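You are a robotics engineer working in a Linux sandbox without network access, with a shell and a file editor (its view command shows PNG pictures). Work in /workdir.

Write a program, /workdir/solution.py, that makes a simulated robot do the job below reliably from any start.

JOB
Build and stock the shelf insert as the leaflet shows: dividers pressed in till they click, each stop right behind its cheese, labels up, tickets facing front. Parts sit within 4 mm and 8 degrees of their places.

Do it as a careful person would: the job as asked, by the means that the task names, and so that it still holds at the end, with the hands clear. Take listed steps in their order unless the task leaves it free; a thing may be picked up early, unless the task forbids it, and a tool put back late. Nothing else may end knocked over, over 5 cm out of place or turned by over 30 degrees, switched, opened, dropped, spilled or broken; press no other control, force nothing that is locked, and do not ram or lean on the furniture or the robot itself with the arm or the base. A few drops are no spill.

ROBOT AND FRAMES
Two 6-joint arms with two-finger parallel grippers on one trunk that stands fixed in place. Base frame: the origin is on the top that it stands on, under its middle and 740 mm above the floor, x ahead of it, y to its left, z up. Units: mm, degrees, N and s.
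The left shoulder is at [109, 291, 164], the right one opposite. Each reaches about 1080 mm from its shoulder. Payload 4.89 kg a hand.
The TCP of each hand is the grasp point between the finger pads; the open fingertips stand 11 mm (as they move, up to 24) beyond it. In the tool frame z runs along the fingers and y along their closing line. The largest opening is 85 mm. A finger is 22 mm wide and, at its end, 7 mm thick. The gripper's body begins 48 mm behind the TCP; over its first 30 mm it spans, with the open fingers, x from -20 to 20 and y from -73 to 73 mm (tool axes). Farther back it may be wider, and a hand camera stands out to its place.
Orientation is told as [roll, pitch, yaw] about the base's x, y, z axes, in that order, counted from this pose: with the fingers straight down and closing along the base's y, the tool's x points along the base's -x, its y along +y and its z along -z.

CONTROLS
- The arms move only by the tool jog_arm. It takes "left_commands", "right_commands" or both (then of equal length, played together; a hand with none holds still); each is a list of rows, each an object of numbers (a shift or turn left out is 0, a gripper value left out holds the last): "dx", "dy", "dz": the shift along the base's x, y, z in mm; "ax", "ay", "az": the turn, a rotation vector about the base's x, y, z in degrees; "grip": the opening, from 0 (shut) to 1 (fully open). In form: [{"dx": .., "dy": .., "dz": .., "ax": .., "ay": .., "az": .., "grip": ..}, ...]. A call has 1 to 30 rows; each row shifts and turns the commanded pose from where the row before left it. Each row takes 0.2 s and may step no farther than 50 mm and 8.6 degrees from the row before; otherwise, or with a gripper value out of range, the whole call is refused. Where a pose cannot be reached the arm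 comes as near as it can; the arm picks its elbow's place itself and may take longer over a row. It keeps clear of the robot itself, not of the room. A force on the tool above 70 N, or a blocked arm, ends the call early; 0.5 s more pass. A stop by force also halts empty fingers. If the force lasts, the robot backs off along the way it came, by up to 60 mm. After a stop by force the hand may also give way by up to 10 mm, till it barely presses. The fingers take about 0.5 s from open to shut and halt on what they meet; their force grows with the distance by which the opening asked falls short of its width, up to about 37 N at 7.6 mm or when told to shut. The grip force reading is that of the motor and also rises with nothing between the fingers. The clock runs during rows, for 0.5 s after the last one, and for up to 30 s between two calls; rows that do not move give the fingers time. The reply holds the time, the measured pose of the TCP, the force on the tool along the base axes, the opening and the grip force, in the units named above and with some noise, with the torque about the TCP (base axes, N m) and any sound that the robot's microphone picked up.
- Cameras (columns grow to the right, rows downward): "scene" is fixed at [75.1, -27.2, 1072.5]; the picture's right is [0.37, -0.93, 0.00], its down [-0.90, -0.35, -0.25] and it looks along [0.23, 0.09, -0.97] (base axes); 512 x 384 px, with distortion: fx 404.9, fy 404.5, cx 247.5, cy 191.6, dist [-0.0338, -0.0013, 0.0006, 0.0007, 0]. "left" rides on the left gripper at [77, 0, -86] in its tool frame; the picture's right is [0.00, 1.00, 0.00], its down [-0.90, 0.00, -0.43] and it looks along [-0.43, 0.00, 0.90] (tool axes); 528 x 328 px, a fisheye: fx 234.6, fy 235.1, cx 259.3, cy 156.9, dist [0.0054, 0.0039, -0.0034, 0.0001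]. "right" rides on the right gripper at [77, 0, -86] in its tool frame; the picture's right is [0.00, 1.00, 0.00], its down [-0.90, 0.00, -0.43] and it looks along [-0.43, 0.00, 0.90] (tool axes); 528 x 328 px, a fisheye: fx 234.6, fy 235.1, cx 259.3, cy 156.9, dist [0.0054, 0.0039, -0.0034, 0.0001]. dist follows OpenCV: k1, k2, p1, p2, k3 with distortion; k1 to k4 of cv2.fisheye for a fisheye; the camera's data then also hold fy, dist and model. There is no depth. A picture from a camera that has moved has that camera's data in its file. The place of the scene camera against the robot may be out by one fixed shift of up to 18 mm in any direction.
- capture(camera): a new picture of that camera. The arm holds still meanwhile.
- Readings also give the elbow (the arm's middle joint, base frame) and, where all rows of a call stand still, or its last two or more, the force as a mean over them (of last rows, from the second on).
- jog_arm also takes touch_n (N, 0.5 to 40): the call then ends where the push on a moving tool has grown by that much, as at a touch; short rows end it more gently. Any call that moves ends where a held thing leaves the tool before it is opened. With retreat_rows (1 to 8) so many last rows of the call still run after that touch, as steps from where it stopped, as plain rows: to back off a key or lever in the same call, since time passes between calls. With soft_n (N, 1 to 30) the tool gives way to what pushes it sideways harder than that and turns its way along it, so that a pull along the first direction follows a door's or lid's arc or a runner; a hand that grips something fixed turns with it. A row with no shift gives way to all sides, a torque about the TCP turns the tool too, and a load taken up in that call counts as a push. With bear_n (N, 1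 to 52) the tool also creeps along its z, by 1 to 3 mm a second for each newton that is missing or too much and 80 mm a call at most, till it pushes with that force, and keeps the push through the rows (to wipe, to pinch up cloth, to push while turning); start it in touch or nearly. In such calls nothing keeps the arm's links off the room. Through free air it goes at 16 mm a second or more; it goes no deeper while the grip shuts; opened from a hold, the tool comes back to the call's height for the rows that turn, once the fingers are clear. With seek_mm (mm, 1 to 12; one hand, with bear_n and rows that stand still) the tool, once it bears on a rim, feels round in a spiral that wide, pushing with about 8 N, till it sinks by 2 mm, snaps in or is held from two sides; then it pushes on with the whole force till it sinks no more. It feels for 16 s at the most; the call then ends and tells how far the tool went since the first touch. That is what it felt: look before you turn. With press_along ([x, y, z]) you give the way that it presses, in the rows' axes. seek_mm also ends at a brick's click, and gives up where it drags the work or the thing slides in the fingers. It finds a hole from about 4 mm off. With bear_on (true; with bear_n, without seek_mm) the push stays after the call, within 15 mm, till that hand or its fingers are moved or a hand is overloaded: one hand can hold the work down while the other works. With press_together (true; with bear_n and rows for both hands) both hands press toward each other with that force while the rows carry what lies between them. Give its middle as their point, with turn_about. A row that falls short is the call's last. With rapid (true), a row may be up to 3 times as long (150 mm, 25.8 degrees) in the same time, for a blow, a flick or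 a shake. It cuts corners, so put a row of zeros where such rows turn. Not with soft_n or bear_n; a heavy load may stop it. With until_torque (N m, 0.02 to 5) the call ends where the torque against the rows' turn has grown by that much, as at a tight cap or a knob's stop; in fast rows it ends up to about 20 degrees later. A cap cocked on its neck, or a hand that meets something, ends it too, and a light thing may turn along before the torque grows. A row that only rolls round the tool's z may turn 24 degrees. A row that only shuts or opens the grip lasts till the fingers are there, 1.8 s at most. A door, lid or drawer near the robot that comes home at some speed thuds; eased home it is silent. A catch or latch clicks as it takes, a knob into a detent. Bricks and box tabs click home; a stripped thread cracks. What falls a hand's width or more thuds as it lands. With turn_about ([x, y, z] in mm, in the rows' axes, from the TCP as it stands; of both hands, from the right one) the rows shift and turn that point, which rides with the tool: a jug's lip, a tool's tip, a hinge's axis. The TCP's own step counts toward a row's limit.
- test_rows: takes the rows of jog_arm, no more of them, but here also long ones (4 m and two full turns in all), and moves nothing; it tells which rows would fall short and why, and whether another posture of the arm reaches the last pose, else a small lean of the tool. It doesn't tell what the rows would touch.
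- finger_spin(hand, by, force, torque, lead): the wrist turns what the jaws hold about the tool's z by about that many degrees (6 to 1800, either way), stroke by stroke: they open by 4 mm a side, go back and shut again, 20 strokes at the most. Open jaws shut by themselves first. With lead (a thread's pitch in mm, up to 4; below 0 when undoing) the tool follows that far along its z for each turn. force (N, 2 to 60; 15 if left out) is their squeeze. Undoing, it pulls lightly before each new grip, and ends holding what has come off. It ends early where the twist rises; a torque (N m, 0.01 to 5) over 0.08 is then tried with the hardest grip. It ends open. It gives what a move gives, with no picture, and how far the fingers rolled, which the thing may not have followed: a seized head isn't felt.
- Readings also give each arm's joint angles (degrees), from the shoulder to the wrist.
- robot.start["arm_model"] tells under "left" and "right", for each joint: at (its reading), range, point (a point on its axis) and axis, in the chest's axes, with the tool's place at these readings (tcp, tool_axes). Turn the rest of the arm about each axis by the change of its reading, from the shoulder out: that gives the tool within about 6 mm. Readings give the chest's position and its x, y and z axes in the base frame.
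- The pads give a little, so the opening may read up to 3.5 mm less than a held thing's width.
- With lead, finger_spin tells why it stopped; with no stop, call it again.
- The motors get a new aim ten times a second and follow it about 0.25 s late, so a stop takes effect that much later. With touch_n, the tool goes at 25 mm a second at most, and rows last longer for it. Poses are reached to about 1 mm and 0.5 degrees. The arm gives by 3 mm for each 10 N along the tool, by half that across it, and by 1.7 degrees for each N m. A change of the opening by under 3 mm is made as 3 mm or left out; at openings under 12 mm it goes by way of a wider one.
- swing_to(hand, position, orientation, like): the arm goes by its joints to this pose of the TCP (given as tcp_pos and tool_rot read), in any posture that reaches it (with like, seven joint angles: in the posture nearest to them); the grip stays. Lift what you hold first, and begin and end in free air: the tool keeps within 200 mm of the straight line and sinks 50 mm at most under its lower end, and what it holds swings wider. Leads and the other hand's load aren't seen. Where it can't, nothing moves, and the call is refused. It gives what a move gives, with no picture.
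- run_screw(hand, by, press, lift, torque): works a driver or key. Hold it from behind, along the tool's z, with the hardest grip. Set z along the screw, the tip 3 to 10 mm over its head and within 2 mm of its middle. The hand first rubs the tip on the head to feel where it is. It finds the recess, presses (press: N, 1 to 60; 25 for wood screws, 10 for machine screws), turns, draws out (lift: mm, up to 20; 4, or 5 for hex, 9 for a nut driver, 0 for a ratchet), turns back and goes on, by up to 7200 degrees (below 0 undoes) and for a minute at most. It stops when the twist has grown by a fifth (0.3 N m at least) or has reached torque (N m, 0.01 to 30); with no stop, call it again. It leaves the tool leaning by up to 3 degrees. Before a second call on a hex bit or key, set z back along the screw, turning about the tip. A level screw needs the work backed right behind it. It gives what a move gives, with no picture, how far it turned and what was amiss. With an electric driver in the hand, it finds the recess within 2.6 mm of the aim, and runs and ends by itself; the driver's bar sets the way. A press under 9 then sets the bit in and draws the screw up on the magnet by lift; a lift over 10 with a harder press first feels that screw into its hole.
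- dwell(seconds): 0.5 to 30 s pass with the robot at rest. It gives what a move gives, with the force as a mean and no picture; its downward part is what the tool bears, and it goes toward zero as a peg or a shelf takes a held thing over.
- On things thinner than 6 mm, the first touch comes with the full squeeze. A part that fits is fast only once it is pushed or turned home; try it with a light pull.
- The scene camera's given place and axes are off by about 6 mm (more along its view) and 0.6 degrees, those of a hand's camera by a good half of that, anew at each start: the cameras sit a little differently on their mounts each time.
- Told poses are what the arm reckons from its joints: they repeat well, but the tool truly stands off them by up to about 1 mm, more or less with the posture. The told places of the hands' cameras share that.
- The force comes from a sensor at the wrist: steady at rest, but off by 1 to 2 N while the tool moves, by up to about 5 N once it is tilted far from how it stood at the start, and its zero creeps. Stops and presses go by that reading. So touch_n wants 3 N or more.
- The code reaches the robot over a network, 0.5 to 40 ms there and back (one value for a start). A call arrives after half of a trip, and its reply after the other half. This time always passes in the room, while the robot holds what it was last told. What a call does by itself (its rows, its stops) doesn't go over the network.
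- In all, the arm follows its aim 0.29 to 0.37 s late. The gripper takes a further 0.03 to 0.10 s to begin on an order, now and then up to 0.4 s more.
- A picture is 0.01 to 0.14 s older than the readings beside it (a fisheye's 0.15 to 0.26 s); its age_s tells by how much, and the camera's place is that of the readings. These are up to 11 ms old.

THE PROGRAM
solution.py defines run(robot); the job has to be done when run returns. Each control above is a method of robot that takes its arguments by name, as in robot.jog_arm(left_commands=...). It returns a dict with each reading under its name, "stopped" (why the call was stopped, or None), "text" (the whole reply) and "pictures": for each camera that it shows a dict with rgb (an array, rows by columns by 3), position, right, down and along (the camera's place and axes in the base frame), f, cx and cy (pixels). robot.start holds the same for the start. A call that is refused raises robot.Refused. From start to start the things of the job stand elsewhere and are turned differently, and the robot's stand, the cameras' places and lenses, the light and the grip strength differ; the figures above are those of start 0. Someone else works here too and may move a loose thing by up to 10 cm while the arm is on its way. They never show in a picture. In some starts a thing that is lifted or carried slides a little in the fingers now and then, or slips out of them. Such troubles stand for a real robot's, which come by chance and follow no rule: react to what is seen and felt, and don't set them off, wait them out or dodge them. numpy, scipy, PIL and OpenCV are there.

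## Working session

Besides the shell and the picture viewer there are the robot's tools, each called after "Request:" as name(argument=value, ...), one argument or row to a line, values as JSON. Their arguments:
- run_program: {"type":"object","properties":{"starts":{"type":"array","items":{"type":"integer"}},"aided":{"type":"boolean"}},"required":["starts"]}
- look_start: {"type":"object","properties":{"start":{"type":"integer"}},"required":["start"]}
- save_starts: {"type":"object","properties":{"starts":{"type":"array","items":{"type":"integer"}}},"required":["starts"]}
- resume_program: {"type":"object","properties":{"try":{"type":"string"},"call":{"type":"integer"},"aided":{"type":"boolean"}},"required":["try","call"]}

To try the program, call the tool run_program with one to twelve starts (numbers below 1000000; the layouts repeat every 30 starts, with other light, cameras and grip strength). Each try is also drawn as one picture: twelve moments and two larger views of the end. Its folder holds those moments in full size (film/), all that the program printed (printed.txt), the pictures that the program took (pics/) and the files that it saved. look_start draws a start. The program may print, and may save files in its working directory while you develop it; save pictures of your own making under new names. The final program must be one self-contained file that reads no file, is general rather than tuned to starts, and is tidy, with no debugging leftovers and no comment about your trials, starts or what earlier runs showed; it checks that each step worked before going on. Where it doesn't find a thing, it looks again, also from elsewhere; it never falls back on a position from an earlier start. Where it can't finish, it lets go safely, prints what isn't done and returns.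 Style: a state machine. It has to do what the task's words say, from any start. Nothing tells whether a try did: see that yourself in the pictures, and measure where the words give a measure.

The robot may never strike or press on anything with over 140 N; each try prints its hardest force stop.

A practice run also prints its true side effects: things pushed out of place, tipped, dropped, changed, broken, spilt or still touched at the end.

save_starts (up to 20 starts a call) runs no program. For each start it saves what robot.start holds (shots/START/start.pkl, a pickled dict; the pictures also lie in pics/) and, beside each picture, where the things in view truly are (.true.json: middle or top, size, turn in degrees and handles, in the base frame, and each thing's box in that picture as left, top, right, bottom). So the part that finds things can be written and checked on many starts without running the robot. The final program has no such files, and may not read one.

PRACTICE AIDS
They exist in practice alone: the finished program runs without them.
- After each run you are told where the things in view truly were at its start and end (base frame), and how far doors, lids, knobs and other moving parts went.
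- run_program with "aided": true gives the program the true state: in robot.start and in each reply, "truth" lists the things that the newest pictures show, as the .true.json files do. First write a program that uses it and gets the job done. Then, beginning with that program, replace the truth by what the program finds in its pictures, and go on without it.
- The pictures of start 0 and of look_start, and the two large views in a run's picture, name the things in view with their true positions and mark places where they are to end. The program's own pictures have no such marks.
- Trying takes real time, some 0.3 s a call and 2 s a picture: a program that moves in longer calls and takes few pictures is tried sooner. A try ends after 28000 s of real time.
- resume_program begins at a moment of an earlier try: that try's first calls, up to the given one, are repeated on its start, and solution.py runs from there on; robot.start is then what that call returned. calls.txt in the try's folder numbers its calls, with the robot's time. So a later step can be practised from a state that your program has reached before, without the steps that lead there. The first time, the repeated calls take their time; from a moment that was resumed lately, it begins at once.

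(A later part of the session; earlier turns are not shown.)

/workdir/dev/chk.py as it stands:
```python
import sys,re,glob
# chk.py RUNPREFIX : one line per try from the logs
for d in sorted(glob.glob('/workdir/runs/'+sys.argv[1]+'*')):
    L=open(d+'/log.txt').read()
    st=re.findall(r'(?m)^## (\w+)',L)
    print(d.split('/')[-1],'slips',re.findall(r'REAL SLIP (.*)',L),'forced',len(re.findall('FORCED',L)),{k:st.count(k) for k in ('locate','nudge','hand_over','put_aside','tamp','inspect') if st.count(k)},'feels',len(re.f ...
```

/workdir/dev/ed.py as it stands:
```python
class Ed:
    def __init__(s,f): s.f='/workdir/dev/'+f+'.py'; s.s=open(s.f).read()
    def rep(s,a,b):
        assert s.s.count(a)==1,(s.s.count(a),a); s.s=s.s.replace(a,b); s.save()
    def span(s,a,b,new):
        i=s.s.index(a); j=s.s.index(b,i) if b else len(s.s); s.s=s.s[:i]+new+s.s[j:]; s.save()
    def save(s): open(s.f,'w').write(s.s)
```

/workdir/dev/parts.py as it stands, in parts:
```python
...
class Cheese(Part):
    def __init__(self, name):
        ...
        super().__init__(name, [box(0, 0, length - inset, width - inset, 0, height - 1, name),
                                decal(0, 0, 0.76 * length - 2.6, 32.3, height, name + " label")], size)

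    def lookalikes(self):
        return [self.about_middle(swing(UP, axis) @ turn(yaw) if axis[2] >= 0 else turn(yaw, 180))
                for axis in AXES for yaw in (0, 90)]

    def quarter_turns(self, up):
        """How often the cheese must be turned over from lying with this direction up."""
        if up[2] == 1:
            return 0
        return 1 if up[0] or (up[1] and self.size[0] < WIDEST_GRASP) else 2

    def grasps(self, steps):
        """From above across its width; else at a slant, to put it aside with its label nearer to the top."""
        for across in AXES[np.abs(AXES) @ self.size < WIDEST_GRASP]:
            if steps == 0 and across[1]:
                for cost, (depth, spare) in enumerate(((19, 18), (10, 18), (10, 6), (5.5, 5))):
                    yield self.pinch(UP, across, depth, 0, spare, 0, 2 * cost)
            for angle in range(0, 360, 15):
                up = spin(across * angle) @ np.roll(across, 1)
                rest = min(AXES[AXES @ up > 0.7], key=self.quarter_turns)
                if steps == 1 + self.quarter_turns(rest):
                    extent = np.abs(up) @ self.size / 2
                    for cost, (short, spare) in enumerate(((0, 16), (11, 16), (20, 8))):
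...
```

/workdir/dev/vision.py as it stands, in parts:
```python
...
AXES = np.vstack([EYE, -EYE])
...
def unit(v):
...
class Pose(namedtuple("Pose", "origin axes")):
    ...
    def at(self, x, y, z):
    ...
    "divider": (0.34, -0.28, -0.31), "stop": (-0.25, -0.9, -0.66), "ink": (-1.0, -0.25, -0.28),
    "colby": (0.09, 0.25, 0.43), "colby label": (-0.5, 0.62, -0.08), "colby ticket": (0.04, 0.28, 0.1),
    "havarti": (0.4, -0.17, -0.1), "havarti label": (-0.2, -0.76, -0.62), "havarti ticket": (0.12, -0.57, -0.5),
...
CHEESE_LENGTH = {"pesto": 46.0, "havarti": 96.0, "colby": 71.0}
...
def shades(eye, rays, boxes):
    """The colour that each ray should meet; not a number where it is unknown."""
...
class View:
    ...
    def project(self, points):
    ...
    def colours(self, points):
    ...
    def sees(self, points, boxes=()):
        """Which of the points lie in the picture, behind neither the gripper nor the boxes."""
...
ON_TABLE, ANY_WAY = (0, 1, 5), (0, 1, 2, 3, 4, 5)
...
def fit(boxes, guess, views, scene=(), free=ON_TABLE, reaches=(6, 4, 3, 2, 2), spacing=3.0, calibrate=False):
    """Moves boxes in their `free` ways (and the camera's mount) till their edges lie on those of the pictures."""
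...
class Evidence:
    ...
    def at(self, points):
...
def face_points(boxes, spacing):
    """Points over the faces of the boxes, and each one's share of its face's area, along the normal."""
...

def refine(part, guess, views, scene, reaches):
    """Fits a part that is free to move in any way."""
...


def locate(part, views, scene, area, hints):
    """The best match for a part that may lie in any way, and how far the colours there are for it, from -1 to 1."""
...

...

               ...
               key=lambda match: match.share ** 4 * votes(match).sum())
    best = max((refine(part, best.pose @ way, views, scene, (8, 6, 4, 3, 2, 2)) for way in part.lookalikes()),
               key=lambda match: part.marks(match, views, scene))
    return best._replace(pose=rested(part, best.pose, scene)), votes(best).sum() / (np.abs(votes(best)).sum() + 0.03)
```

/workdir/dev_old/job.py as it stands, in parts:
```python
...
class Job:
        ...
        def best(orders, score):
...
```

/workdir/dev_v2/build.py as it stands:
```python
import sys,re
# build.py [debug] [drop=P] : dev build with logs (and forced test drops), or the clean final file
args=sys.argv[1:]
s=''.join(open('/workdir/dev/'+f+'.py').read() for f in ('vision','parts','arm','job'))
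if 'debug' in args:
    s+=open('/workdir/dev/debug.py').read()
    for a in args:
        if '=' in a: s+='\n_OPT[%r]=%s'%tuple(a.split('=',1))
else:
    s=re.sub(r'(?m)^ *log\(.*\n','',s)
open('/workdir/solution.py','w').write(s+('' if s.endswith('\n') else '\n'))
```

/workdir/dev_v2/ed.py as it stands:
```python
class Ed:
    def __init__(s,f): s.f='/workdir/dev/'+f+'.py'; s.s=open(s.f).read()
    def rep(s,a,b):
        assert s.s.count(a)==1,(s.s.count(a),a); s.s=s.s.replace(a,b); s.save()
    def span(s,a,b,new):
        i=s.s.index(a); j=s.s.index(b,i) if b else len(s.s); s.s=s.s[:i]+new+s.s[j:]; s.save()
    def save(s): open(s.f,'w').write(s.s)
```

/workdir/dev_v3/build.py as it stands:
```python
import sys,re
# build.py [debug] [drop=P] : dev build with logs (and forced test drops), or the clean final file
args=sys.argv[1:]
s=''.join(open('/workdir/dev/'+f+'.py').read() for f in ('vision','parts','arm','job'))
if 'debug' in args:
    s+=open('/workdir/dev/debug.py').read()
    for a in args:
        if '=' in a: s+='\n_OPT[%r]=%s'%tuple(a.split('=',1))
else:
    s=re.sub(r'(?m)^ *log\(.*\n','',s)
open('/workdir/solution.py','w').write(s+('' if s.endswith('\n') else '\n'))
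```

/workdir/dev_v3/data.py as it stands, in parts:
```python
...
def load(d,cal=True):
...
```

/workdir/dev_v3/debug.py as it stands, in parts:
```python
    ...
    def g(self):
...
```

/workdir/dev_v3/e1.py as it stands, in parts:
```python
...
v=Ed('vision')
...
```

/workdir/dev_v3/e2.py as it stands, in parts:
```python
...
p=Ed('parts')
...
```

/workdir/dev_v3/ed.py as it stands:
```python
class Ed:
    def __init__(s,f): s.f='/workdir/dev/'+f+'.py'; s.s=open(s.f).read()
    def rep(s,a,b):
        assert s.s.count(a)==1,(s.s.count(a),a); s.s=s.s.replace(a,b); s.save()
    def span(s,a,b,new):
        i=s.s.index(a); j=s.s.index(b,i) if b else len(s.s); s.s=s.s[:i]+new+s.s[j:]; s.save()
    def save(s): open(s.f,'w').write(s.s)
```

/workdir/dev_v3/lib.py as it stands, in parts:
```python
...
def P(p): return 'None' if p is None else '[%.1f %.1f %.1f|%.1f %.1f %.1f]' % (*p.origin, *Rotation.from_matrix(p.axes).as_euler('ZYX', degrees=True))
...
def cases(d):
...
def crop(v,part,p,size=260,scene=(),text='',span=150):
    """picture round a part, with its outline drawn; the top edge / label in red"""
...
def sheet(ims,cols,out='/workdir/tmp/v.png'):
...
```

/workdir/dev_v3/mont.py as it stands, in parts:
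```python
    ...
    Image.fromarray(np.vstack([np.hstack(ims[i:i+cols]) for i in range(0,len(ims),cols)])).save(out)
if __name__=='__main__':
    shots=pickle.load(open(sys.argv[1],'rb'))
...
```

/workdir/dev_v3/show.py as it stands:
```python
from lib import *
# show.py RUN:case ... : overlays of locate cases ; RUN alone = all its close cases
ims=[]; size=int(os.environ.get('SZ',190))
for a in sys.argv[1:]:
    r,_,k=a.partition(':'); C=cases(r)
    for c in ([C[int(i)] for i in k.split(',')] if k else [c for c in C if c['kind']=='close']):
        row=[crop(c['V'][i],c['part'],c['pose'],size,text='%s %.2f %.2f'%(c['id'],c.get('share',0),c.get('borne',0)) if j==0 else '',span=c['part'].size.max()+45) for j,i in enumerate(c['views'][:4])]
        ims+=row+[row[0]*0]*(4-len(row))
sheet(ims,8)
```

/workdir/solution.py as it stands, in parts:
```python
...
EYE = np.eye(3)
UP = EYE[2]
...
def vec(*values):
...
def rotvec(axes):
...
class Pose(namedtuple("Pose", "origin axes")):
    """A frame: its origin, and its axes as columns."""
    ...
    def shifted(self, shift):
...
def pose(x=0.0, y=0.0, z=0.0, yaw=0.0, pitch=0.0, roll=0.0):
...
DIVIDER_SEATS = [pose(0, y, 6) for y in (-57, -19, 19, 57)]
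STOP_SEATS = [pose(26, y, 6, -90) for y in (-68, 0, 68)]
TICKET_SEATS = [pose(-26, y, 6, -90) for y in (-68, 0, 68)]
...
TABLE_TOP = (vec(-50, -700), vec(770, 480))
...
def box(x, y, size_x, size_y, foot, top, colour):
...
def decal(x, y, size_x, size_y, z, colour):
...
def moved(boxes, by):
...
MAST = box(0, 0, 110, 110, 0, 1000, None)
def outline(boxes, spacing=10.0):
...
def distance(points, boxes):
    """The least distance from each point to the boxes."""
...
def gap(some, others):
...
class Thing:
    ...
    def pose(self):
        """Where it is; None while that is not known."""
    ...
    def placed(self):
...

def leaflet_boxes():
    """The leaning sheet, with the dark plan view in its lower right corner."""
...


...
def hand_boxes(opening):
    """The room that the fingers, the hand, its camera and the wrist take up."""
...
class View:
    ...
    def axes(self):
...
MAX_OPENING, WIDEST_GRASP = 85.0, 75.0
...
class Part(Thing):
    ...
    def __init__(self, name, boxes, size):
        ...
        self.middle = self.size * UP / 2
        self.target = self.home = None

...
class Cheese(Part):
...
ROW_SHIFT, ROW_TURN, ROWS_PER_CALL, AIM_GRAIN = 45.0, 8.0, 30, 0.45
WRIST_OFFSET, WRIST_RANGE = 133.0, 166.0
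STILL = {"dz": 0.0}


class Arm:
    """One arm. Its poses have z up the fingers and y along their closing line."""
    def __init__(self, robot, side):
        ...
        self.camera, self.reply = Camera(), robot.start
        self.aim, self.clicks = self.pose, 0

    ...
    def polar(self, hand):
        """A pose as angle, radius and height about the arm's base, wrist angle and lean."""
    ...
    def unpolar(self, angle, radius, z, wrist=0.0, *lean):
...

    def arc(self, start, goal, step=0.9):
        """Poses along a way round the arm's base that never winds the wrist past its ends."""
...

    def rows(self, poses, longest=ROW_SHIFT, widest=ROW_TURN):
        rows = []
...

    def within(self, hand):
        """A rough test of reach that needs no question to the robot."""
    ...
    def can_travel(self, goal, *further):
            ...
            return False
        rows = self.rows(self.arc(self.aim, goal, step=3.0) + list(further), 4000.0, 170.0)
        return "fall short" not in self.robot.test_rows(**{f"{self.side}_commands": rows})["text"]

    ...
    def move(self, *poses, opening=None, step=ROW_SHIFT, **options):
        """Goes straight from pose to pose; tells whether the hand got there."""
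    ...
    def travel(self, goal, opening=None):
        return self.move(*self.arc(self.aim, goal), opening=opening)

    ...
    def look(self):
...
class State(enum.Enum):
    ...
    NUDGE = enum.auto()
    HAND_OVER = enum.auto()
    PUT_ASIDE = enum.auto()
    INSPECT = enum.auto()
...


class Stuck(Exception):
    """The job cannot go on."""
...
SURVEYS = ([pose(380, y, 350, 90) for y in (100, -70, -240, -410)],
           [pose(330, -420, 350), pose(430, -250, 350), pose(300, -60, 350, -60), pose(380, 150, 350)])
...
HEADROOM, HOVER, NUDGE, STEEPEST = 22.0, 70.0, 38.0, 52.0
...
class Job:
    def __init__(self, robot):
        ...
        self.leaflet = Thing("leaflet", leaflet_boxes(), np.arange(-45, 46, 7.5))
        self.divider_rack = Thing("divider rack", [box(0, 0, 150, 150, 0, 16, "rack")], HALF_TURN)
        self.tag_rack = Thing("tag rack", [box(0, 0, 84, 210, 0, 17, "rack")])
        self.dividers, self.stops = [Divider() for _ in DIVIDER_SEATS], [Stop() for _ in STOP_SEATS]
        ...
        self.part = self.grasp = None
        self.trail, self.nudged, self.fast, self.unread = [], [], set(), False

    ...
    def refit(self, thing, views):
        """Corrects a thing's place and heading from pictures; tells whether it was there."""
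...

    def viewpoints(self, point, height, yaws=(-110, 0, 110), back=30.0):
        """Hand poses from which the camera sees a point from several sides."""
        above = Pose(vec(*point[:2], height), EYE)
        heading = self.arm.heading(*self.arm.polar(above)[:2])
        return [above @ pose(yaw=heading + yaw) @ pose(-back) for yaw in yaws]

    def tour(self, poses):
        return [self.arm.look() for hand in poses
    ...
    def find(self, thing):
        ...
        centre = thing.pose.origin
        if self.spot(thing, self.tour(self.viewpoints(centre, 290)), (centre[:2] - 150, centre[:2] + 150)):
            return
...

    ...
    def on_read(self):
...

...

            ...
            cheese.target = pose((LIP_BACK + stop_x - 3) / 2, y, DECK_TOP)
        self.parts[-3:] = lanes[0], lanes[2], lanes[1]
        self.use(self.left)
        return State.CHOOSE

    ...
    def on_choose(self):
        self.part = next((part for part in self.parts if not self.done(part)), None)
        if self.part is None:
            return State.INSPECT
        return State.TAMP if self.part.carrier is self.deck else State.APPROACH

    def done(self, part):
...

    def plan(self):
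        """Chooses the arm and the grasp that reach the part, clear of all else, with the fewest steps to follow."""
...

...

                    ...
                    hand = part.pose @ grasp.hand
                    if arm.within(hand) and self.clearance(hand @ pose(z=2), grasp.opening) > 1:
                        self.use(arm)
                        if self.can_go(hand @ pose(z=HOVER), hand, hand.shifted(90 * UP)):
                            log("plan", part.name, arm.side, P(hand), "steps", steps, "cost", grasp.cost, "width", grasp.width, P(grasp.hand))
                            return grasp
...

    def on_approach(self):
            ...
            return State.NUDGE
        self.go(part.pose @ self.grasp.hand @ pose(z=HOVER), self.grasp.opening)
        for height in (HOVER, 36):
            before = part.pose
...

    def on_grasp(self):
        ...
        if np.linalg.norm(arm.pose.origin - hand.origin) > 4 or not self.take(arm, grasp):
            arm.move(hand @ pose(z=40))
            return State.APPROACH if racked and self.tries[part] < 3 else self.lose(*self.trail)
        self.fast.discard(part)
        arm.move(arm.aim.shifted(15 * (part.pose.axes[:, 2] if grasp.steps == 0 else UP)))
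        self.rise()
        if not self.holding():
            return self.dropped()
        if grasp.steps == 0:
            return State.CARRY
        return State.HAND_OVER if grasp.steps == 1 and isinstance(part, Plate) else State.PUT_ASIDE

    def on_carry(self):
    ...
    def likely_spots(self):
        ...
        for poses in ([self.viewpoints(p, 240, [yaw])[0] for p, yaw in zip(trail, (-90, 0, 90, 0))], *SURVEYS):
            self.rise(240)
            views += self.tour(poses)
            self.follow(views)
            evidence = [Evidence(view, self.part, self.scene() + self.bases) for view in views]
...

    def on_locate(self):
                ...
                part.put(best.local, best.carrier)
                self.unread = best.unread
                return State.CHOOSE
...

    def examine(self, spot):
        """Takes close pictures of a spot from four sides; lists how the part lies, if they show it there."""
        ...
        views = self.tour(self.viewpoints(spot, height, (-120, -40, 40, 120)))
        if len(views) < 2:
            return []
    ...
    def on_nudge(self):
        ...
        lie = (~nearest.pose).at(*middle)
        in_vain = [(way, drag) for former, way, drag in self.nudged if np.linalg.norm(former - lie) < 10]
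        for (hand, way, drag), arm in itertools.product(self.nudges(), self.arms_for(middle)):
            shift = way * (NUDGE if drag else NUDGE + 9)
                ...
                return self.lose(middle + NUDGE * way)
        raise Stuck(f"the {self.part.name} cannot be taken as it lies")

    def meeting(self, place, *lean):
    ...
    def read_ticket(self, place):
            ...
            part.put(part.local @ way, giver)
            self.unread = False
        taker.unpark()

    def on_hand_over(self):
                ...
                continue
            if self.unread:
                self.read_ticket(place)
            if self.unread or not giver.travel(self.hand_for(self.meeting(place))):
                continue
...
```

```bash
cd /workdir/dev && cat > /tmp/e.py <<'EOF'
import sys; sys.path.insert(0,'/workdir/dev')
from ed import Ed
j=Ed('job'); p=Ed('parts'); v=Ed('vision'); a=Ed('arm')
# racks
v.rep('''def leaflet_boxes():''','''def divider_rack_boxes():
    return [box(0, 0, 150, 150, 0, 16, "rack"), *(decal(*s.origin[:2], 131.7, 5.4, 16, "slot") for s in DIVIDER_SEATS)]


def tag_rack_boxes():
    return [box(0, 0, 85, 212, 0, 18, "rack"), *(decal(*s.origin[:2], 7.0, 31.7, 18, "slot") for s in STOP_SEATS),
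            *(decal(*s.origin[:2], 4.0, 51.7, 18, "slot") for s in TICKET_SEATS)]


def leaflet_boxes():''')
j.rep('[box(0, 0, 150, 150, 0, 16, "rack")]','divider_rack_boxes()')
j.rep('[box(0, 0, 84, 210, 0, 17, "rack")]','tag_rack_boxes()')
# ways
a.span('''    def arc(self''','''    def rows(self''','''    def arc(self, goal, pull, step=0.9):
        """Poses along a way round the arm's base, bowed inwards by `pull`, that never winds the wrist past its ends."""
        a, b = self.polar(self.aim), self.polar(goal)
        length = np.linalg.norm([np.radians(b[0] - a[0]) * max(a[1], b[1]), *(b - a)[1:3]]) + 2 * pull
        angle = np.linalg.norm([b[0] + b[3] - a[0] - a[3], *(b - a)[4:]])
        shares = np.linspace(0, 1, int(max(length / ROW_SHIFT, angle / ROW_TURN) / step) + 2)[1:]
        path = a + np.outer(shares, b - a)
        path[:, 1] -= pull * np.sin(np.pi * shares)
        return [self.unpolar(*point) for point in path]

    def way(self, goal, step=0.9):
        """The least bowed arc on which the hand and any load keep off the obstacles."""
        def merit(pull):
            points = np.vstack([hand.origin + SWEPT @ hand.axes.T for hand in self.arc(goal, pull)])
            return min(distance(points, self.obstacles).min(), 30) - pull / 20

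        return self.arc(goal, max((0, 50, 100, 150, 220), key=merit), step)

''')
a.rep("self.rows(self.arc(self.aim, goal, step=3.0) + list(further)","self.rows(self.way(goal, step=3.0) + list(further)")
a.rep("self.move(*self.arc(self.aim, goal), opening=opening)","self.move(*self.way(goal), opening=opening)")
a.rep('''STILL = {"dz": 0.0}
''','''STILL = {"dz": 0.0}
SWEPT = outline([*hand_boxes(MAX_OPENING), box(0, 0, 130, 55, -75, 0, None)], 20.0)
''')
a.rep("self.aim, self.clicks = self.pose, 0","self.aim, self.clicks, self.obstacles = self.pose, 0, [MAST]")
j.rep('''        self.parts[-3:] = lanes[0], lanes[2], lanes[1]
''','''        self.parts[-3:] = lanes[0], lanes[2], lanes[1]
        self.left.obstacles = self.right.obstacles = [MAST, *self.leaflet.placed()]
''')
# failed grasps
j.rep('''                    if arm.within(hand) and self.clearance(hand @ pose(z=2), grasp.opening) > 1:
                        self.use(arm)
                        if self.can_go(hand @ pose(z=HOVER), hand, hand.shifted(90 * UP)):
''','''                    if (arm.within(hand) and not self.has_failed(arm, hand)
                            and self.clearance(hand @ pose(z=2), grasp.opening) > 1):
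                        self.use(arm)
                        if self.can_go(hand @ pose(z=HOVER), hand @ pose(z=-5), hand.shifted(90 * UP)):
''')
j.rep('''    def plan(self):''','''    def has_failed(self, arm, hand):
        return any(arm is other and np.linalg.norm(hand.origin - former.origin) < 4
                   and np.linalg.norm(rotvec(hand.axes @ former.axes.T)) < 8 for other, former in self.misses)

    def plan(self):''')
j.rep('''            arm.move(hand @ pose(z=40))
            return State.APPROACH if racked''','''            self.misses.append((arm, hand))
            arm.move(hand @ pose(z=40))
            return State.APPROACH if racked''')
j.rep("self.trail, self.nudged, self.fast, self.unread = [], [], set(), False","self.trail, self.nudged, self.misses, self.in_the_way, self.fast = [], [], [], [], set()")
j.rep('''        self.go(part.pose @ self.grasp.hand @ pose(z=HOVER), self.grasp.opening)
        for height''','''        if not self.go(part.pose @ self.grasp.hand @ pose(z=HOVER), self.grasp.opening):
            self.misses.append((self.arm, part.pose @ self.grasp.hand))
            return State.APPROACH
        for height''')
# unread per part
p.rep("self.target = self.home = None","self.target, self.home, self.unread = None, None, False")
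j.rep("self.unread = best.unread","part.unread = best.unread")
j.rep("            self.unread = False\n","            part.unread = False\n")
j.rep("            if self.unread:\n","            if part.unread:\n")
j.rep("if self.unread or not","if part.unread or not")
# views
j.rep('''    def viewpoints(self, point, height, yaws=(-110, 0, 110), back=30.0):
        """Hand poses from which the camera sees a point from several sides."""
        above = Pose(vec(*point[:2], height), EYE)
        heading = self.arm.heading(*self.arm.polar(above)[:2])
        return [above @ pose(yaw=heading + yaw) @ pose(-back) for yaw in yaws]

''','')
j.s=j.s.replace("self.viewpoints(","self.arm.viewpoints("); j.save()
a.rep('''    def arc(self''','''    def viewpoints(self, point, height, yaws=(-110, 0, 110), back=30.0):
        """Hand poses from which the camera sees a point from several sides."""
        above = Pose(vec(*point[:2], height), EYE)
        heading = self.heading(*self.polar(above)[:2])
        return [above @ pose(yaw=heading + yaw) @ pose(-back) for yaw in yaws]

    def arc(self''')
j.span('''    def examine(self, spot):''','''        if len(views) < 2:''','''    def close_views(self, spot):
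        """Pictures of a spot from several sides; from farther off, or by the other arm, where it is hard to reach."""
        views, height = [], max(np.clip(spot[2], 0, 100) + 80, self.over(pose()).origin[2])
        for arm, back in itertools.product(self.arms_for(spot), (30, 130)):
            poses = list(filter(arm.within, arm.viewpoints(spot, height + back / 3 - 10, (-120, -40, 40, 120), back)))
            if len(views) < 3 and poses:
                self.use(arm)
                views += self.tour(poses)
        return views

    def examine(self, spot):
        """Looks closely at a spot; lists how the part lies, if the pictures show it there."""
        part, views = self.part, self.close_views(spot)
''')
j.rep('''            self.rise(240)
            views += self.tour(poses)
''','''            self.use(self.right if poses in SURVEYS else self.arm)
            self.rise(240)
            views += self.tour(poses)
''')
j.rep('''            self.use(self.right if poses in SURVEYS else self.arm)
''','''            self.use(self.right if area is TABLE_TOP else self.arm)
''')
# evict
j.rep('''        self.part = next((part for part in self.parts if not self.done(part)), None)
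        if self.part is None:
            return State.INSPECT
        return State.TAMP if self.part.carrier is self.deck else State.APPROACH
''','''        if self.in_the_way:
            self.part = self.in_the_way[0]
            return State.APPROACH
        self.part = next((part for part in self.parts if not self.done(part)), None)
        if self.part is None:
            return State.INSPECT
        return State.TAMP if self.part.carrier is self.deck else State.APPROACH
''')
j.rep('''        self.fast.discard(part)
''','''        self.fast.discard(part)
        only_aside = part in self.in_the_way
        self.in_the_way = [other for other in self.in_the_way if other is not part]
''')
j.rep('''        if grasp.steps == 0:
            return State.CARRY
        return State.HAND_OVER if grasp.steps == 1 and isinstance(part, Plate) else State.PUT_ASIDE
''','''        if only_aside or grasp.steps > isinstance(part, Plate):
            return State.PUT_ASIDE
        return State.HAND_OVER if grasp.steps else State.CARRY
''')
j.rep('''        raise Stuck(f"the {self.part.name} cannot be taken as it lies")
''','''        return State.MAKE_ROOM

    def on_make_room(self):
        """Has the nearest loose neighbour of a hemmed-in part put aside, and then the part."""
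        part = self.part
        gaps = {other: gap(other.placed(), part.placed()) for other in self.parts
                if other is not part and other not in self.fast and other not in self.in_the_way}
        nearest = min(gaps, key=lambda other: gaps[other] + 30 * isinstance(other, Ticket), default=None)
        if nearest is None or gaps[nearest] > 60:
            raise Stuck(f"the {part.name} cannot be taken as it lies")
        self.in_the_way, self.nudged = [nearest, *(self.in_the_way or [part])], []
        return State.CHOOSE
''')
j.rep('''    HAND_OVER = enum.auto()
''','''    MAKE_ROOM = enum.auto()
    HAND_OVER = enum.auto()
''')
j.rep('''        in_vain = [(way, drag) for former, way, drag in self.nudged if np.linalg.norm(former - lie) < 10]
''','''        in_vain = [(way, drag) for former, way, drag in self.nudged if np.linalg.norm(former - lie) < 14]
        if len(in_vain) > 3:
            return State.MAKE_ROOM
''')
EOF
python3 /tmp/e.py; cd /workdir; python3 dev/build.py debug; python3 -c "import ast;ast.parse(open('solution.py').read())"; cd dev; python3 - <<'EOF'
from lib import *
class R: start={'arm_model':{'left':{'point':[[60,420,0]]}},'left_tcp_pos':[195.3,-451.3,127.8],'left_tool_rot':[0,-15,179.2]}
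a=Arm(R,'left'); L=moved(leaflet_boxes(),pose(632,-154,0,-1)); a.obstacles=[MAST,*L]
t=time.time(); W=a.way(pose(553.5,273,146.5,-135.8,-15.1)); print(time.time()-t,len(W),min(distance(outline(moved(hand_boxes(46),h)),L).min() for h in W),P(W[len(W)//2]),P(W[-1]))
EOF
python3 lg.py 016_start14 pesto 2500 | tail -22; SZ=190 python3 show.py 016_start14:26,27,28,29,30,31,32,33,34,25
```

```text
0.01376485824584961 32 39.53045757533012 [461.6 -8.6 137.7|-155.8 -15.1 0.0] [553.5 273.0 146.5|-135.8 -15.1 0.0]
7 pesto ticket: plan L [460 206 52|-69] s0 w3.3 hold [0 0] at 9,0,10,9,0 ver [0 -3 2|0 0 -5] 0.82 89
10 pesto: plan R [271 -426 61|42] s0 w53.0 FORCED DROP 
   LOCATE guess [310 -298 29] #26 loc [308 -301 54|-6 -2 -180] 0.43 809 c0.45 m0.193 guess [273 -424 30] #27 loc [136 -339 140|-10 20 -168] 0.24 47 c0.39 m0.001 guess [320 -204 164] ver [3 -2 -6|0 -2 -4] 0.24 831 #28 loc [312 -268 25|-6 0 90] 0.77 784 c0.94 m0.336 plan R [309 -298 44|-6] s2 w60.0 
   PUT_ASIDE aside [173 30 25|-7 0 90] [171 0 44|-7] at 0 
   LOCATE guess [171 -1 26] #29 loc [167 -30 25|173 0 90] 0.62 687 c0.95 m0.237 plan R [172 15 40|83 45] s1 w46.0 nofit pesto 
   LOCATE guess [171 2 30] #31 loc [170 -5 54|-8 1 -175] 0.5 655 c0.43 m0.242 guess [137 -61 -5] #32 loc [171 4 55|173 0 -178] 0.67 365 c0.52 m0.286 plan R [173 18 40|83 47] s2 w46.0 
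   PUT_ASIDE aside [194 18 25|-52 0 90] [181 8 41|-142 -45] at -2 
   LOCATE guess [171 2 35] #33 loc [172 2 60|127 0 180] 0.71 584 c0.95 m0.408 plan R [184 11 45|37 45] s2 w46.0 
   PUT_ASIDE aside [174 30 25|-8 0 90] [172 15 40|-98 -45] at 1 
   LOCATE guess [170 -1 26] #34 loc [170 -6 57|-9 2 -169] 0.53 640 c0.51 m0.243 GIVEN UP the pesto was not found
```

View /workdir/tmp/v.png

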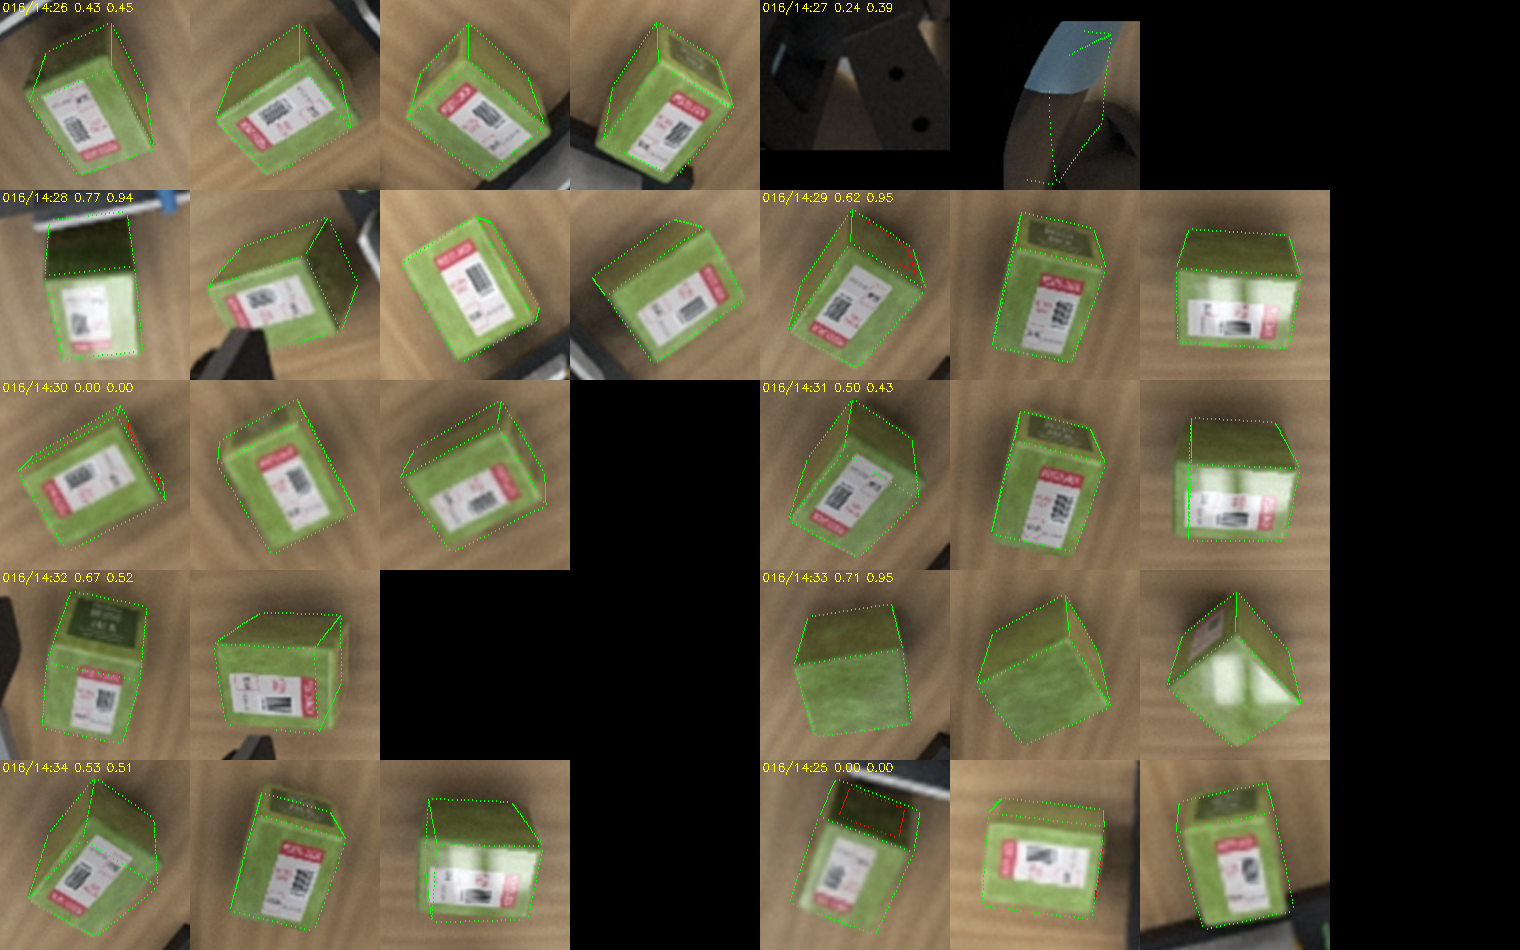

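```bash
cd /workdir/dev; cat > t23.py <<'EOF'
from lib import *
def faces(part,p,views,s=2.2):
    out=[]
    for n,u,w in ((UP,EYE[0],-EYE[1]),(-EYE[1],EYE[0],-UP),(EYE[1],-EYE[0],-UP),(EYE[0],EYE[1],-UP),(-EYE[0],-EYE[1],-UP)):
        c=part.middle+n*part.size/2; A,B=np.meshgrid(np.arange(-55,55,1/s),np.arange(-36,36,1/s))
        W=p.origin+(c+A[...,None]*u+B[...,None]*w)@p.axes.T
        v=max(views,key=lambda v:unit(v.eye-p.at(*c))@(p.axes@n)); px=v.project(W).astype(np.float32)
        im=cv2.remap(np.ascontiguousarray(v.picture['rgb']),px[...,0],px[...,1],cv2.INTER_CUBIC)
        for k in range(-50,51,10): im[-5:,int((k+55)*s)]=(255,0,0)
        for k in range(-30,31,10): im[int((k+36)*s),:5]=(255,0,0)
        cv2.putText(im,'%.2f'%(unit(v.eye-p.at(*c))@(p.axes@n)),(8,10),0,0.35,(255,255,0)); out.append(im)
    return out
if __name__=='__main__':
    ims=[]
    for a in sys.argv[1:]:
        r,k=a.split(':'); c=cases(r)[int(k)]; ims+=faces(c['part'],c['pose'],[c['V'][i] for i in c['views']])
    sheet(ims,5)
EOF
python3 t23.py 018_start11:0 018_start46:1 018_start30:0 018_start55:1 016_start14:28; python3 - <<'EOF'
from lib import *
for d in sorted(glob.glob('/workdir/runs/01[5-8]_*')):
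    if os.path.exists(d+'/cases.pkl'):
        C=pickle.load(open(d+'/cases.pkl','rb')); s=[(i,c['name'][0],int(Pose(*c['pose']).tilt)) for i,c in enumerate(C) if c['kind']=='close' and c['name'] in CHEESE_LENGTH and c['borne']>0.3]
        if s: print(os.path.basename(d),' '.join('%d%s%d'%x for x in s))
EOF
```

```text
015_start0 1p0
016_start14 26p178 27p156 28p90 29p89 31p174 32p177 33p180 34p169 39c91 40c89 41c89 42c90 43c177 44c89 45c89 46c90 47c177 48c88 49c90 50c177 51c88 52c90 53c177 54c89 55c88
016_start2 16p0 17p0 19c0 20c0 21c0 22c0 23c6 24c0 25c0 26c6 27c0 28c0 29c4 30c0
016_start26 31p0
016_start3 15p0 17c0
018_start11 0c0
018_start30 0p0
018_start46 1p0
018_start55 1h0
```

View /workdir/tmp/v.png

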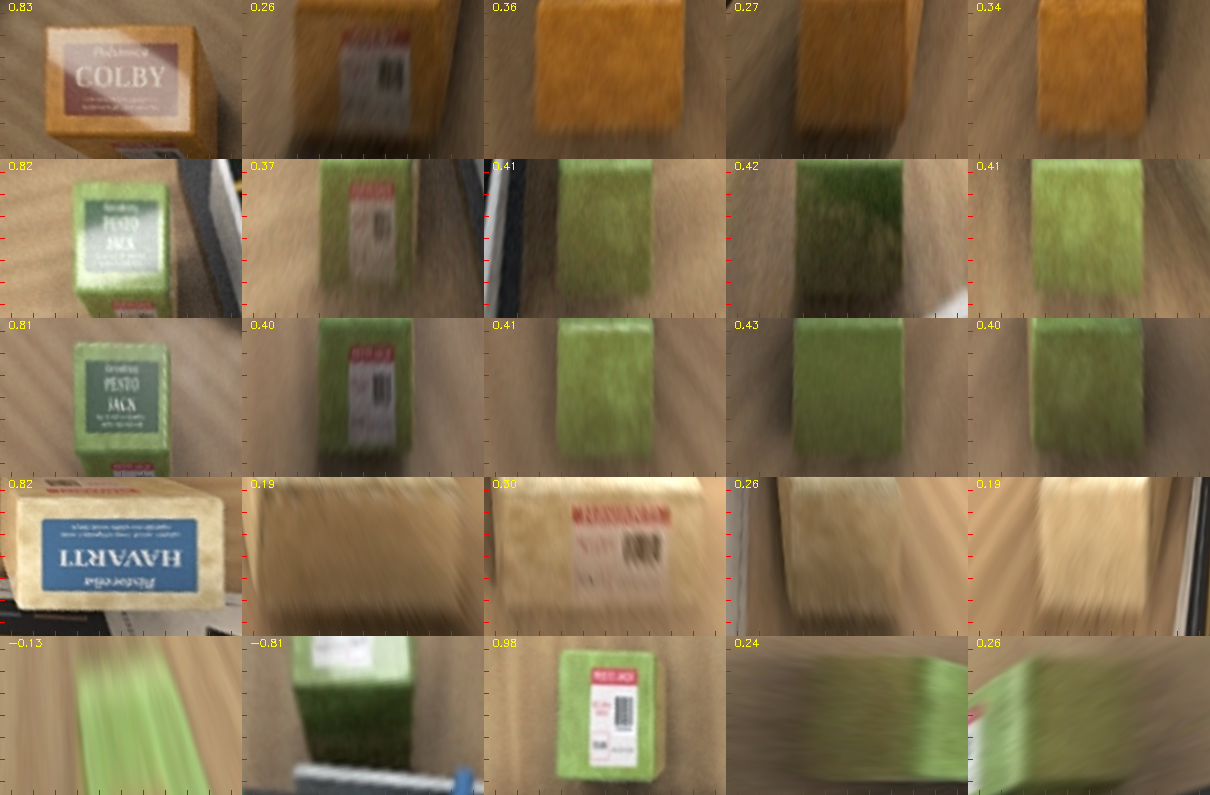

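```bash
cd /workdir/dev && cat > /tmp/e.py <<'EOF'
import sys; sys.path.insert(0,'/workdir/dev')
from ed import Ed
j=Ed('job'); p=Ed('parts'); v=Ed('vision'); a=Ed('arm')
v.rep('''    "colby": (0.09''','''    "sticker": (0.3, -0.24, -0.3), "sticker band": (-0.1, 0.4, -0.35),
    "colby": (0.09''')
p.rep("self.target, self.home, self.unread = None, None, False","self.target, self.home, self.unread, self.prints = None, None, False, []")
p.span('''                                decal(0, 0, 0.76''','''    def quarter_turns''','''                                decal(0, 0, 0.76 * length - 2.6, 32.3, height, name + " label")], size)
        sticker = [decal(0, 26.5, 0.46 * length, 37, 0, "sticker"), decal(0, 48.5, 0.46 * length, 7, 0, "sticker band")]
        self.prints = moved(sticker, pose(0.1 * length, (inset - width) / 2, roll=90))

    def lookalikes(self):
        return [self.about_middle(axes) for axes in Rotation.create_group("O").as_matrix()]

    def marks(self, match, views, scene):
        """How far the label and the price sticker on one side explain the colours within each face."""
        boxes = moved(self.boxes + self.prints, match.pose)
        points, areas = face_points(boxes[:1], 4.0)
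        gain = 0.0
        for view, normal in itertools.product(views, AXES @ match.pose.axes.T):
            face = points[unit(areas) @ normal > 0.9]
            face = face + 0.12 * (face.mean(0) - face)
            slant, seen = unit(view.eye - face.mean(0)) @ normal, face[view.sees(face, scene)]
            if slant > 0.15 and len(seen) > 30:
                shown, due = ((colours - colours.mean(0)) * vec(1, 3, 3) for colours in
                              (view.colours(seen), shades(view.eye, unit(seen - view.eye), boxes)))
                gain += slant ** 0.5 * np.sum(due * (shown - 0.3 * due)) / len(face)
        return gain / len(views) + 0.5 * match.share

''')
v.span('def refine(','def locate(','''def refine(part, guess, views, scene, reaches, prints=()):
    """Fits a part that is free to move in any way."""
    about_middle = Pose(part.middle, EYE)
    boxes = moved([*part.boxes, *prints], ~about_middle)
    match = fit(boxes, guess @ about_middle, views, scene, ANY_WAY, reaches, 2.0)
    return match._replace(pose=match.pose @ ~about_middle)


''')
v.rep("""    best = max((refine(part, best.pose @ way, views, scene, (8, 6, 4, 3, 2, 2)) for way in part.lookalikes()),
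               key=lambda match: part.marks(match, views, scene))
""","""    ways = [refine(part, best.pose @ way, views, scene, (8, 6, 4, 3, 2, 2), part.prints) for way in part.lookalikes()]
    best = max(ways, key=lambda match: part.marks(match, views, scene))
""")
EOF
python3 /tmp/e.py; cat > t24.py <<'EOF'
from lib import *
from multiprocessing import Pool
def one(a):
    r,k=a; c=cases(r)[k]; vs=[c['V'][i] for i in c['views']]; part=c['part']; got=[]
    m0=part.marks
    def mk(m,v,s): x=m0(m,v,s); got.append((x,m)); return x
    part.marks=mk; t=time.time()
    m,col=locate(part,vs,c['scene'],c['area'],[Pose(*h) for h in c['hints']])
    other=[(x,q) for x,q in got if q.pose.axes[:,2]@m.pose.axes[:,2]<0.7]; x,q=max(other,key=lambda g:g[0]) if other else (0,m)
    part.boxes=part.boxes+part.prints
    row=[crop(v,part,m.pose,150,text='%s %.2f'%(c['id'],m.share) if j==0 else '',span=part.size.max()+45) for j,v in enumerate(vs[:3])]
    return '%s %s %s sh %.2f col %.2f marks %.2f | next %.2f sh %.2f  %.0fs'%(c['id'],part.name,P(m.pose),m.share,col,max(g[0] for g in got),x,q.share,time.time()-t),row+[row[0]*0]*(3-len(row))
jobs=[(a.split(':')[0],int(k)) for a in sys.argv[1:] for k in a.split(':')[1].split(',')]
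R=Pool(4).map(one,jobs)
for r in R: print(r[0])
sheet(sum((r[1] for r in R),[]),9)
EOF
python3 t24.py 016_start14:26,28,29,31,32,33,34,39,40,41,42,43,44,45,47,48,55 018_start55:1 018_start46:1 016_start2:23,29
```

```text
016/14:26 pesto [312.4 -268.2 25.3|173.2 0.0 -90.0] sh 0.58 col 0.92 marks 0.97 | next 0.23 sh 0.52  20s
016/14:28 pesto [312.5 -268.0 25.3|173.8 0.0 -90.0] sh 0.76 col 0.93 marks 0.90 | next 0.28 sh 0.65  20s
016/14:29 pesto [174.0 29.8 25.3|172.9 -0.0 -90.0] sh 0.66 col 0.95 marks 0.93 | next 0.29 sh 0.62  15s
016/14:31 pesto [174.2 30.0 25.3|172.5 -0.0 -90.0] sh 0.64 col 0.95 marks 0.89 | next 0.29 sh 0.61  15s
016/14:32 pesto [174.2 29.7 25.3|172.8 -0.0 -90.0] sh 0.63 col 0.94 marks 1.08 | next 0.34 sh 0.67  10s
016/14:33 pesto [172.1 2.8 60.0|-51.8 0.0 -180.0] sh 0.69 col 0.95 marks 0.38 | next 0.21 sh 0.44  15s
016/14:34 pesto [174.6 29.0 25.3|171.8 -0.0 -90.0] sh 0.63 col 0.95 marks 0.90 | next 0.29 sh 0.61  15s
016/14:39 colby [373.2 -138.6 67.3|-90.1 33.7 91.9] sh 0.68 col 0.96 marks 0.39 | next 0.28 sh 0.62  20s
016/14:40 colby [201.1 2.2 81.1|-90.2 0.7 89.3] sh 0.68 col 0.96 marks 0.34 | next 0.26 sh 0.63  16s
016/14:41 colby [201.0 1.2 81.1|-89.7 1.1 89.2] sh 0.66 col 0.96 marks 0.33 | next 0.25 sh 0.62  16s
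016/14:42 colby [201.0 0.7 81.6|-89.9 0.9 89.9] sh 0.65 col 0.96 marks 0.32 | next 0.24 sh 0.60  16s
016/14:43 colby [169.8 -2.9 113.5|-177.9 1.0 177.9] sh 0.68 col 0.95 marks 0.67 | next 0.25 sh 0.37  16s
016/14:44 colby [197.2 0.8 81.7|-89.2 0.6 90.1] sh 0.65 col 0.96 marks 0.32 | next 0.25 sh 0.62  16s
016/14:45 colby [200.9 0.8 80.8|-89.9 0.9 88.9] sh 0.66 col 0.96 marks 0.33 | next 0.25 sh 0.61  16s
016/14:47 colby [169.0 -2.4 113.4|-179.3 0.8 178.2] sh 0.68 col 0.95 marks 0.68 | next 0.19 sh 0.38  15s
016/14:48 colby [195.7 -0.8 80.9|-89.7 0.9 89.2] sh 0.64 col 0.96 marks 0.32 | next 0.25 sh 0.62  15s
016/14:55 colby [200.9 1.0 80.8|-89.9 1.3 88.8] sh 0.65 col 0.96 marks 0.32 | next 0.23 sh 0.59  15s
018/55:1 havarti [495.4 -272.7 0.0|-93.9 0.0 0.0] sh 0.84 col 0.80 marks 1.10 | next 0.32 sh 0.66  15s
018/46:1 pesto [323.0 -292.1 0.0|73.0 0.0 -0.0] sh 0.68 col 0.92 marks 0.46 | next 0.28 sh 0.62  17s
016/2:23 colby [329.0 -75.9 22.3|1.6 5.7 2.4] sh 0.68 col 0.93 marks 0.86 | next 0.28 sh 0.43  11s
016/2:29 colby [328.3 -78.4 23.4|0.6 4.9 -0.8] sh 0.70 col 0.93 marks 0.88 | next 0.32 sh 0.65  16s
```

View /workdir/tmp/v.png

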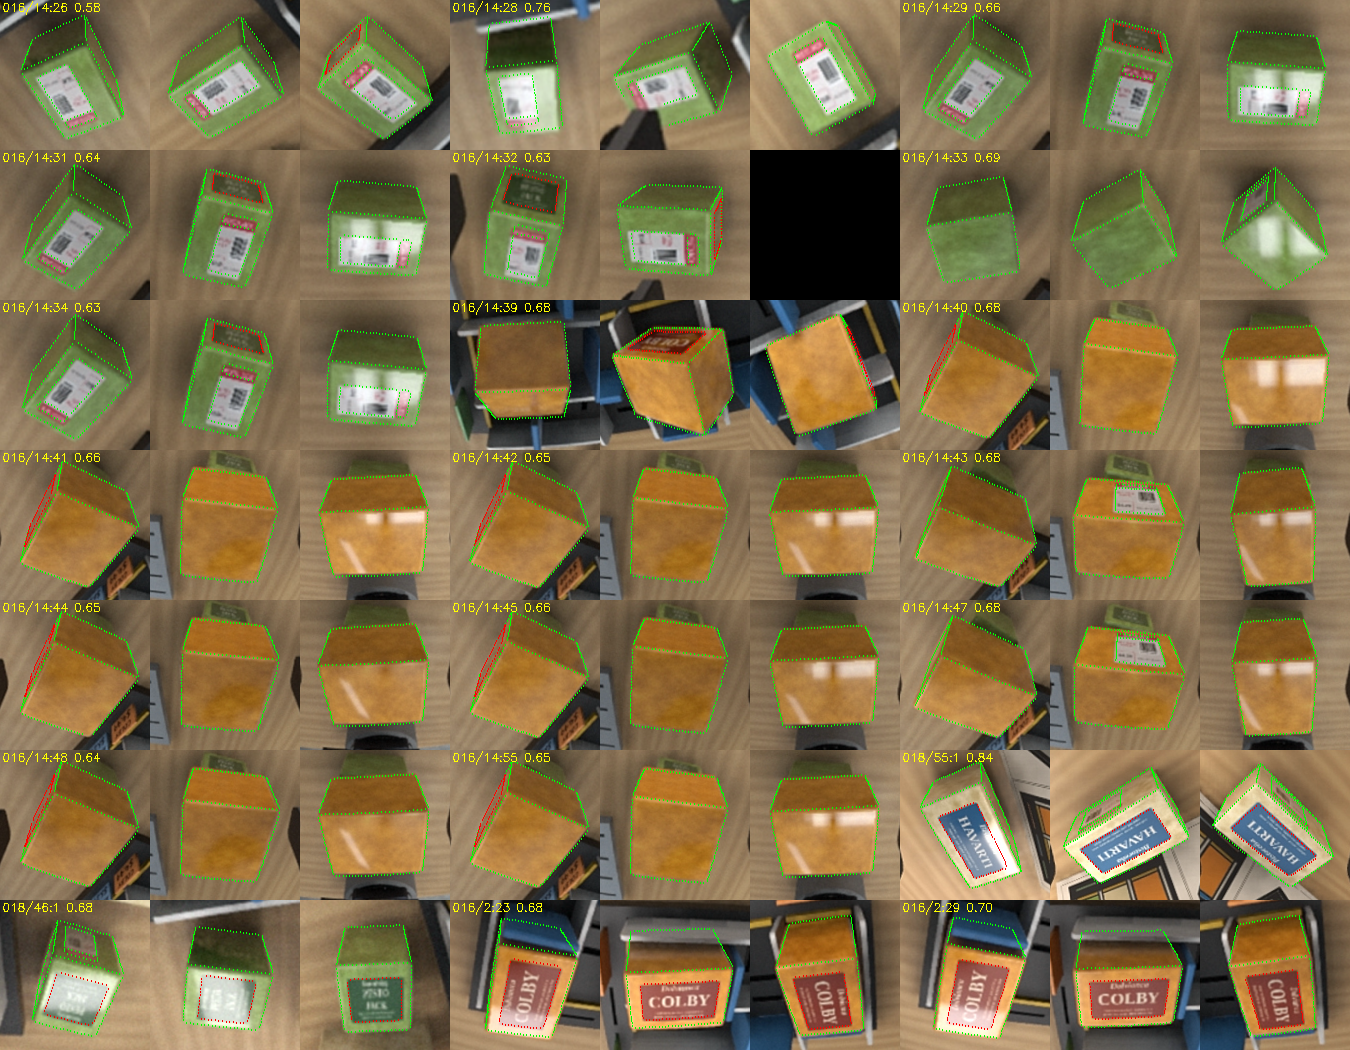

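```bash
cd /workdir/dev && cat > /tmp/e.py <<'EOF'
import sys; sys.path.insert(0,'/workdir/dev')
from ed import Ed
j=Ed('job'); p=Ed('parts'); v=Ed('vision'); a=Ed('arm')
j.rep('''        for arm, back in itertools.product(self.arms_for(spot), (30, 130)):
            poses = list(filter(arm.within, arm.viewpoints(spot, height + back / 3 - 10, (-120, -40, 40, 120), back)))
''','''        for arm, back in itertools.product(self.arms_for(spot), (65 if isinstance(self.part, Cheese) else 30, 130)):
            poses = list(filter(arm.within, arm.viewpoints(spot, height + back / 3 - 10, (-135, -45, 45, 135), back)))
''')
j.rep('''                part.unread = best.unread
''','''                part.unread = best.unread
                part.sightings.append(part.pose.at(*part.middle))
''')
p.rep("self.target, self.home, self.unread, self.prints = None, None, False, []","""self.target = self.home = None
        self.prints, self.sightings, self.unread = [], [], False""")
p.rep('''    def about_middle(self''','''    @property
    def confirmed(self):
        """Whether the last two searches found it in the same place."""
        return len(self.sightings) > 1 and np.linalg.norm(self.sightings[-1] - self.sightings[-2]) < 3

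    def about_middle(self''')
j.rep('''            if not self.refit(whole, [self.arm.look()]):
                if whole is part:
''','''            if not (self.refit(whole, [self.arm.look()]) or (whole is part and part.confirmed)):
                if whole is part:
''')
EOF
python3 /tmp/e.py; cd /workdir; python3 dev/build.py debug "drop={'C':.8}" tumble=0.7; python3 -c "import ast;ast.parse(open('solution.py').read())"
```

```text
(no output)
```

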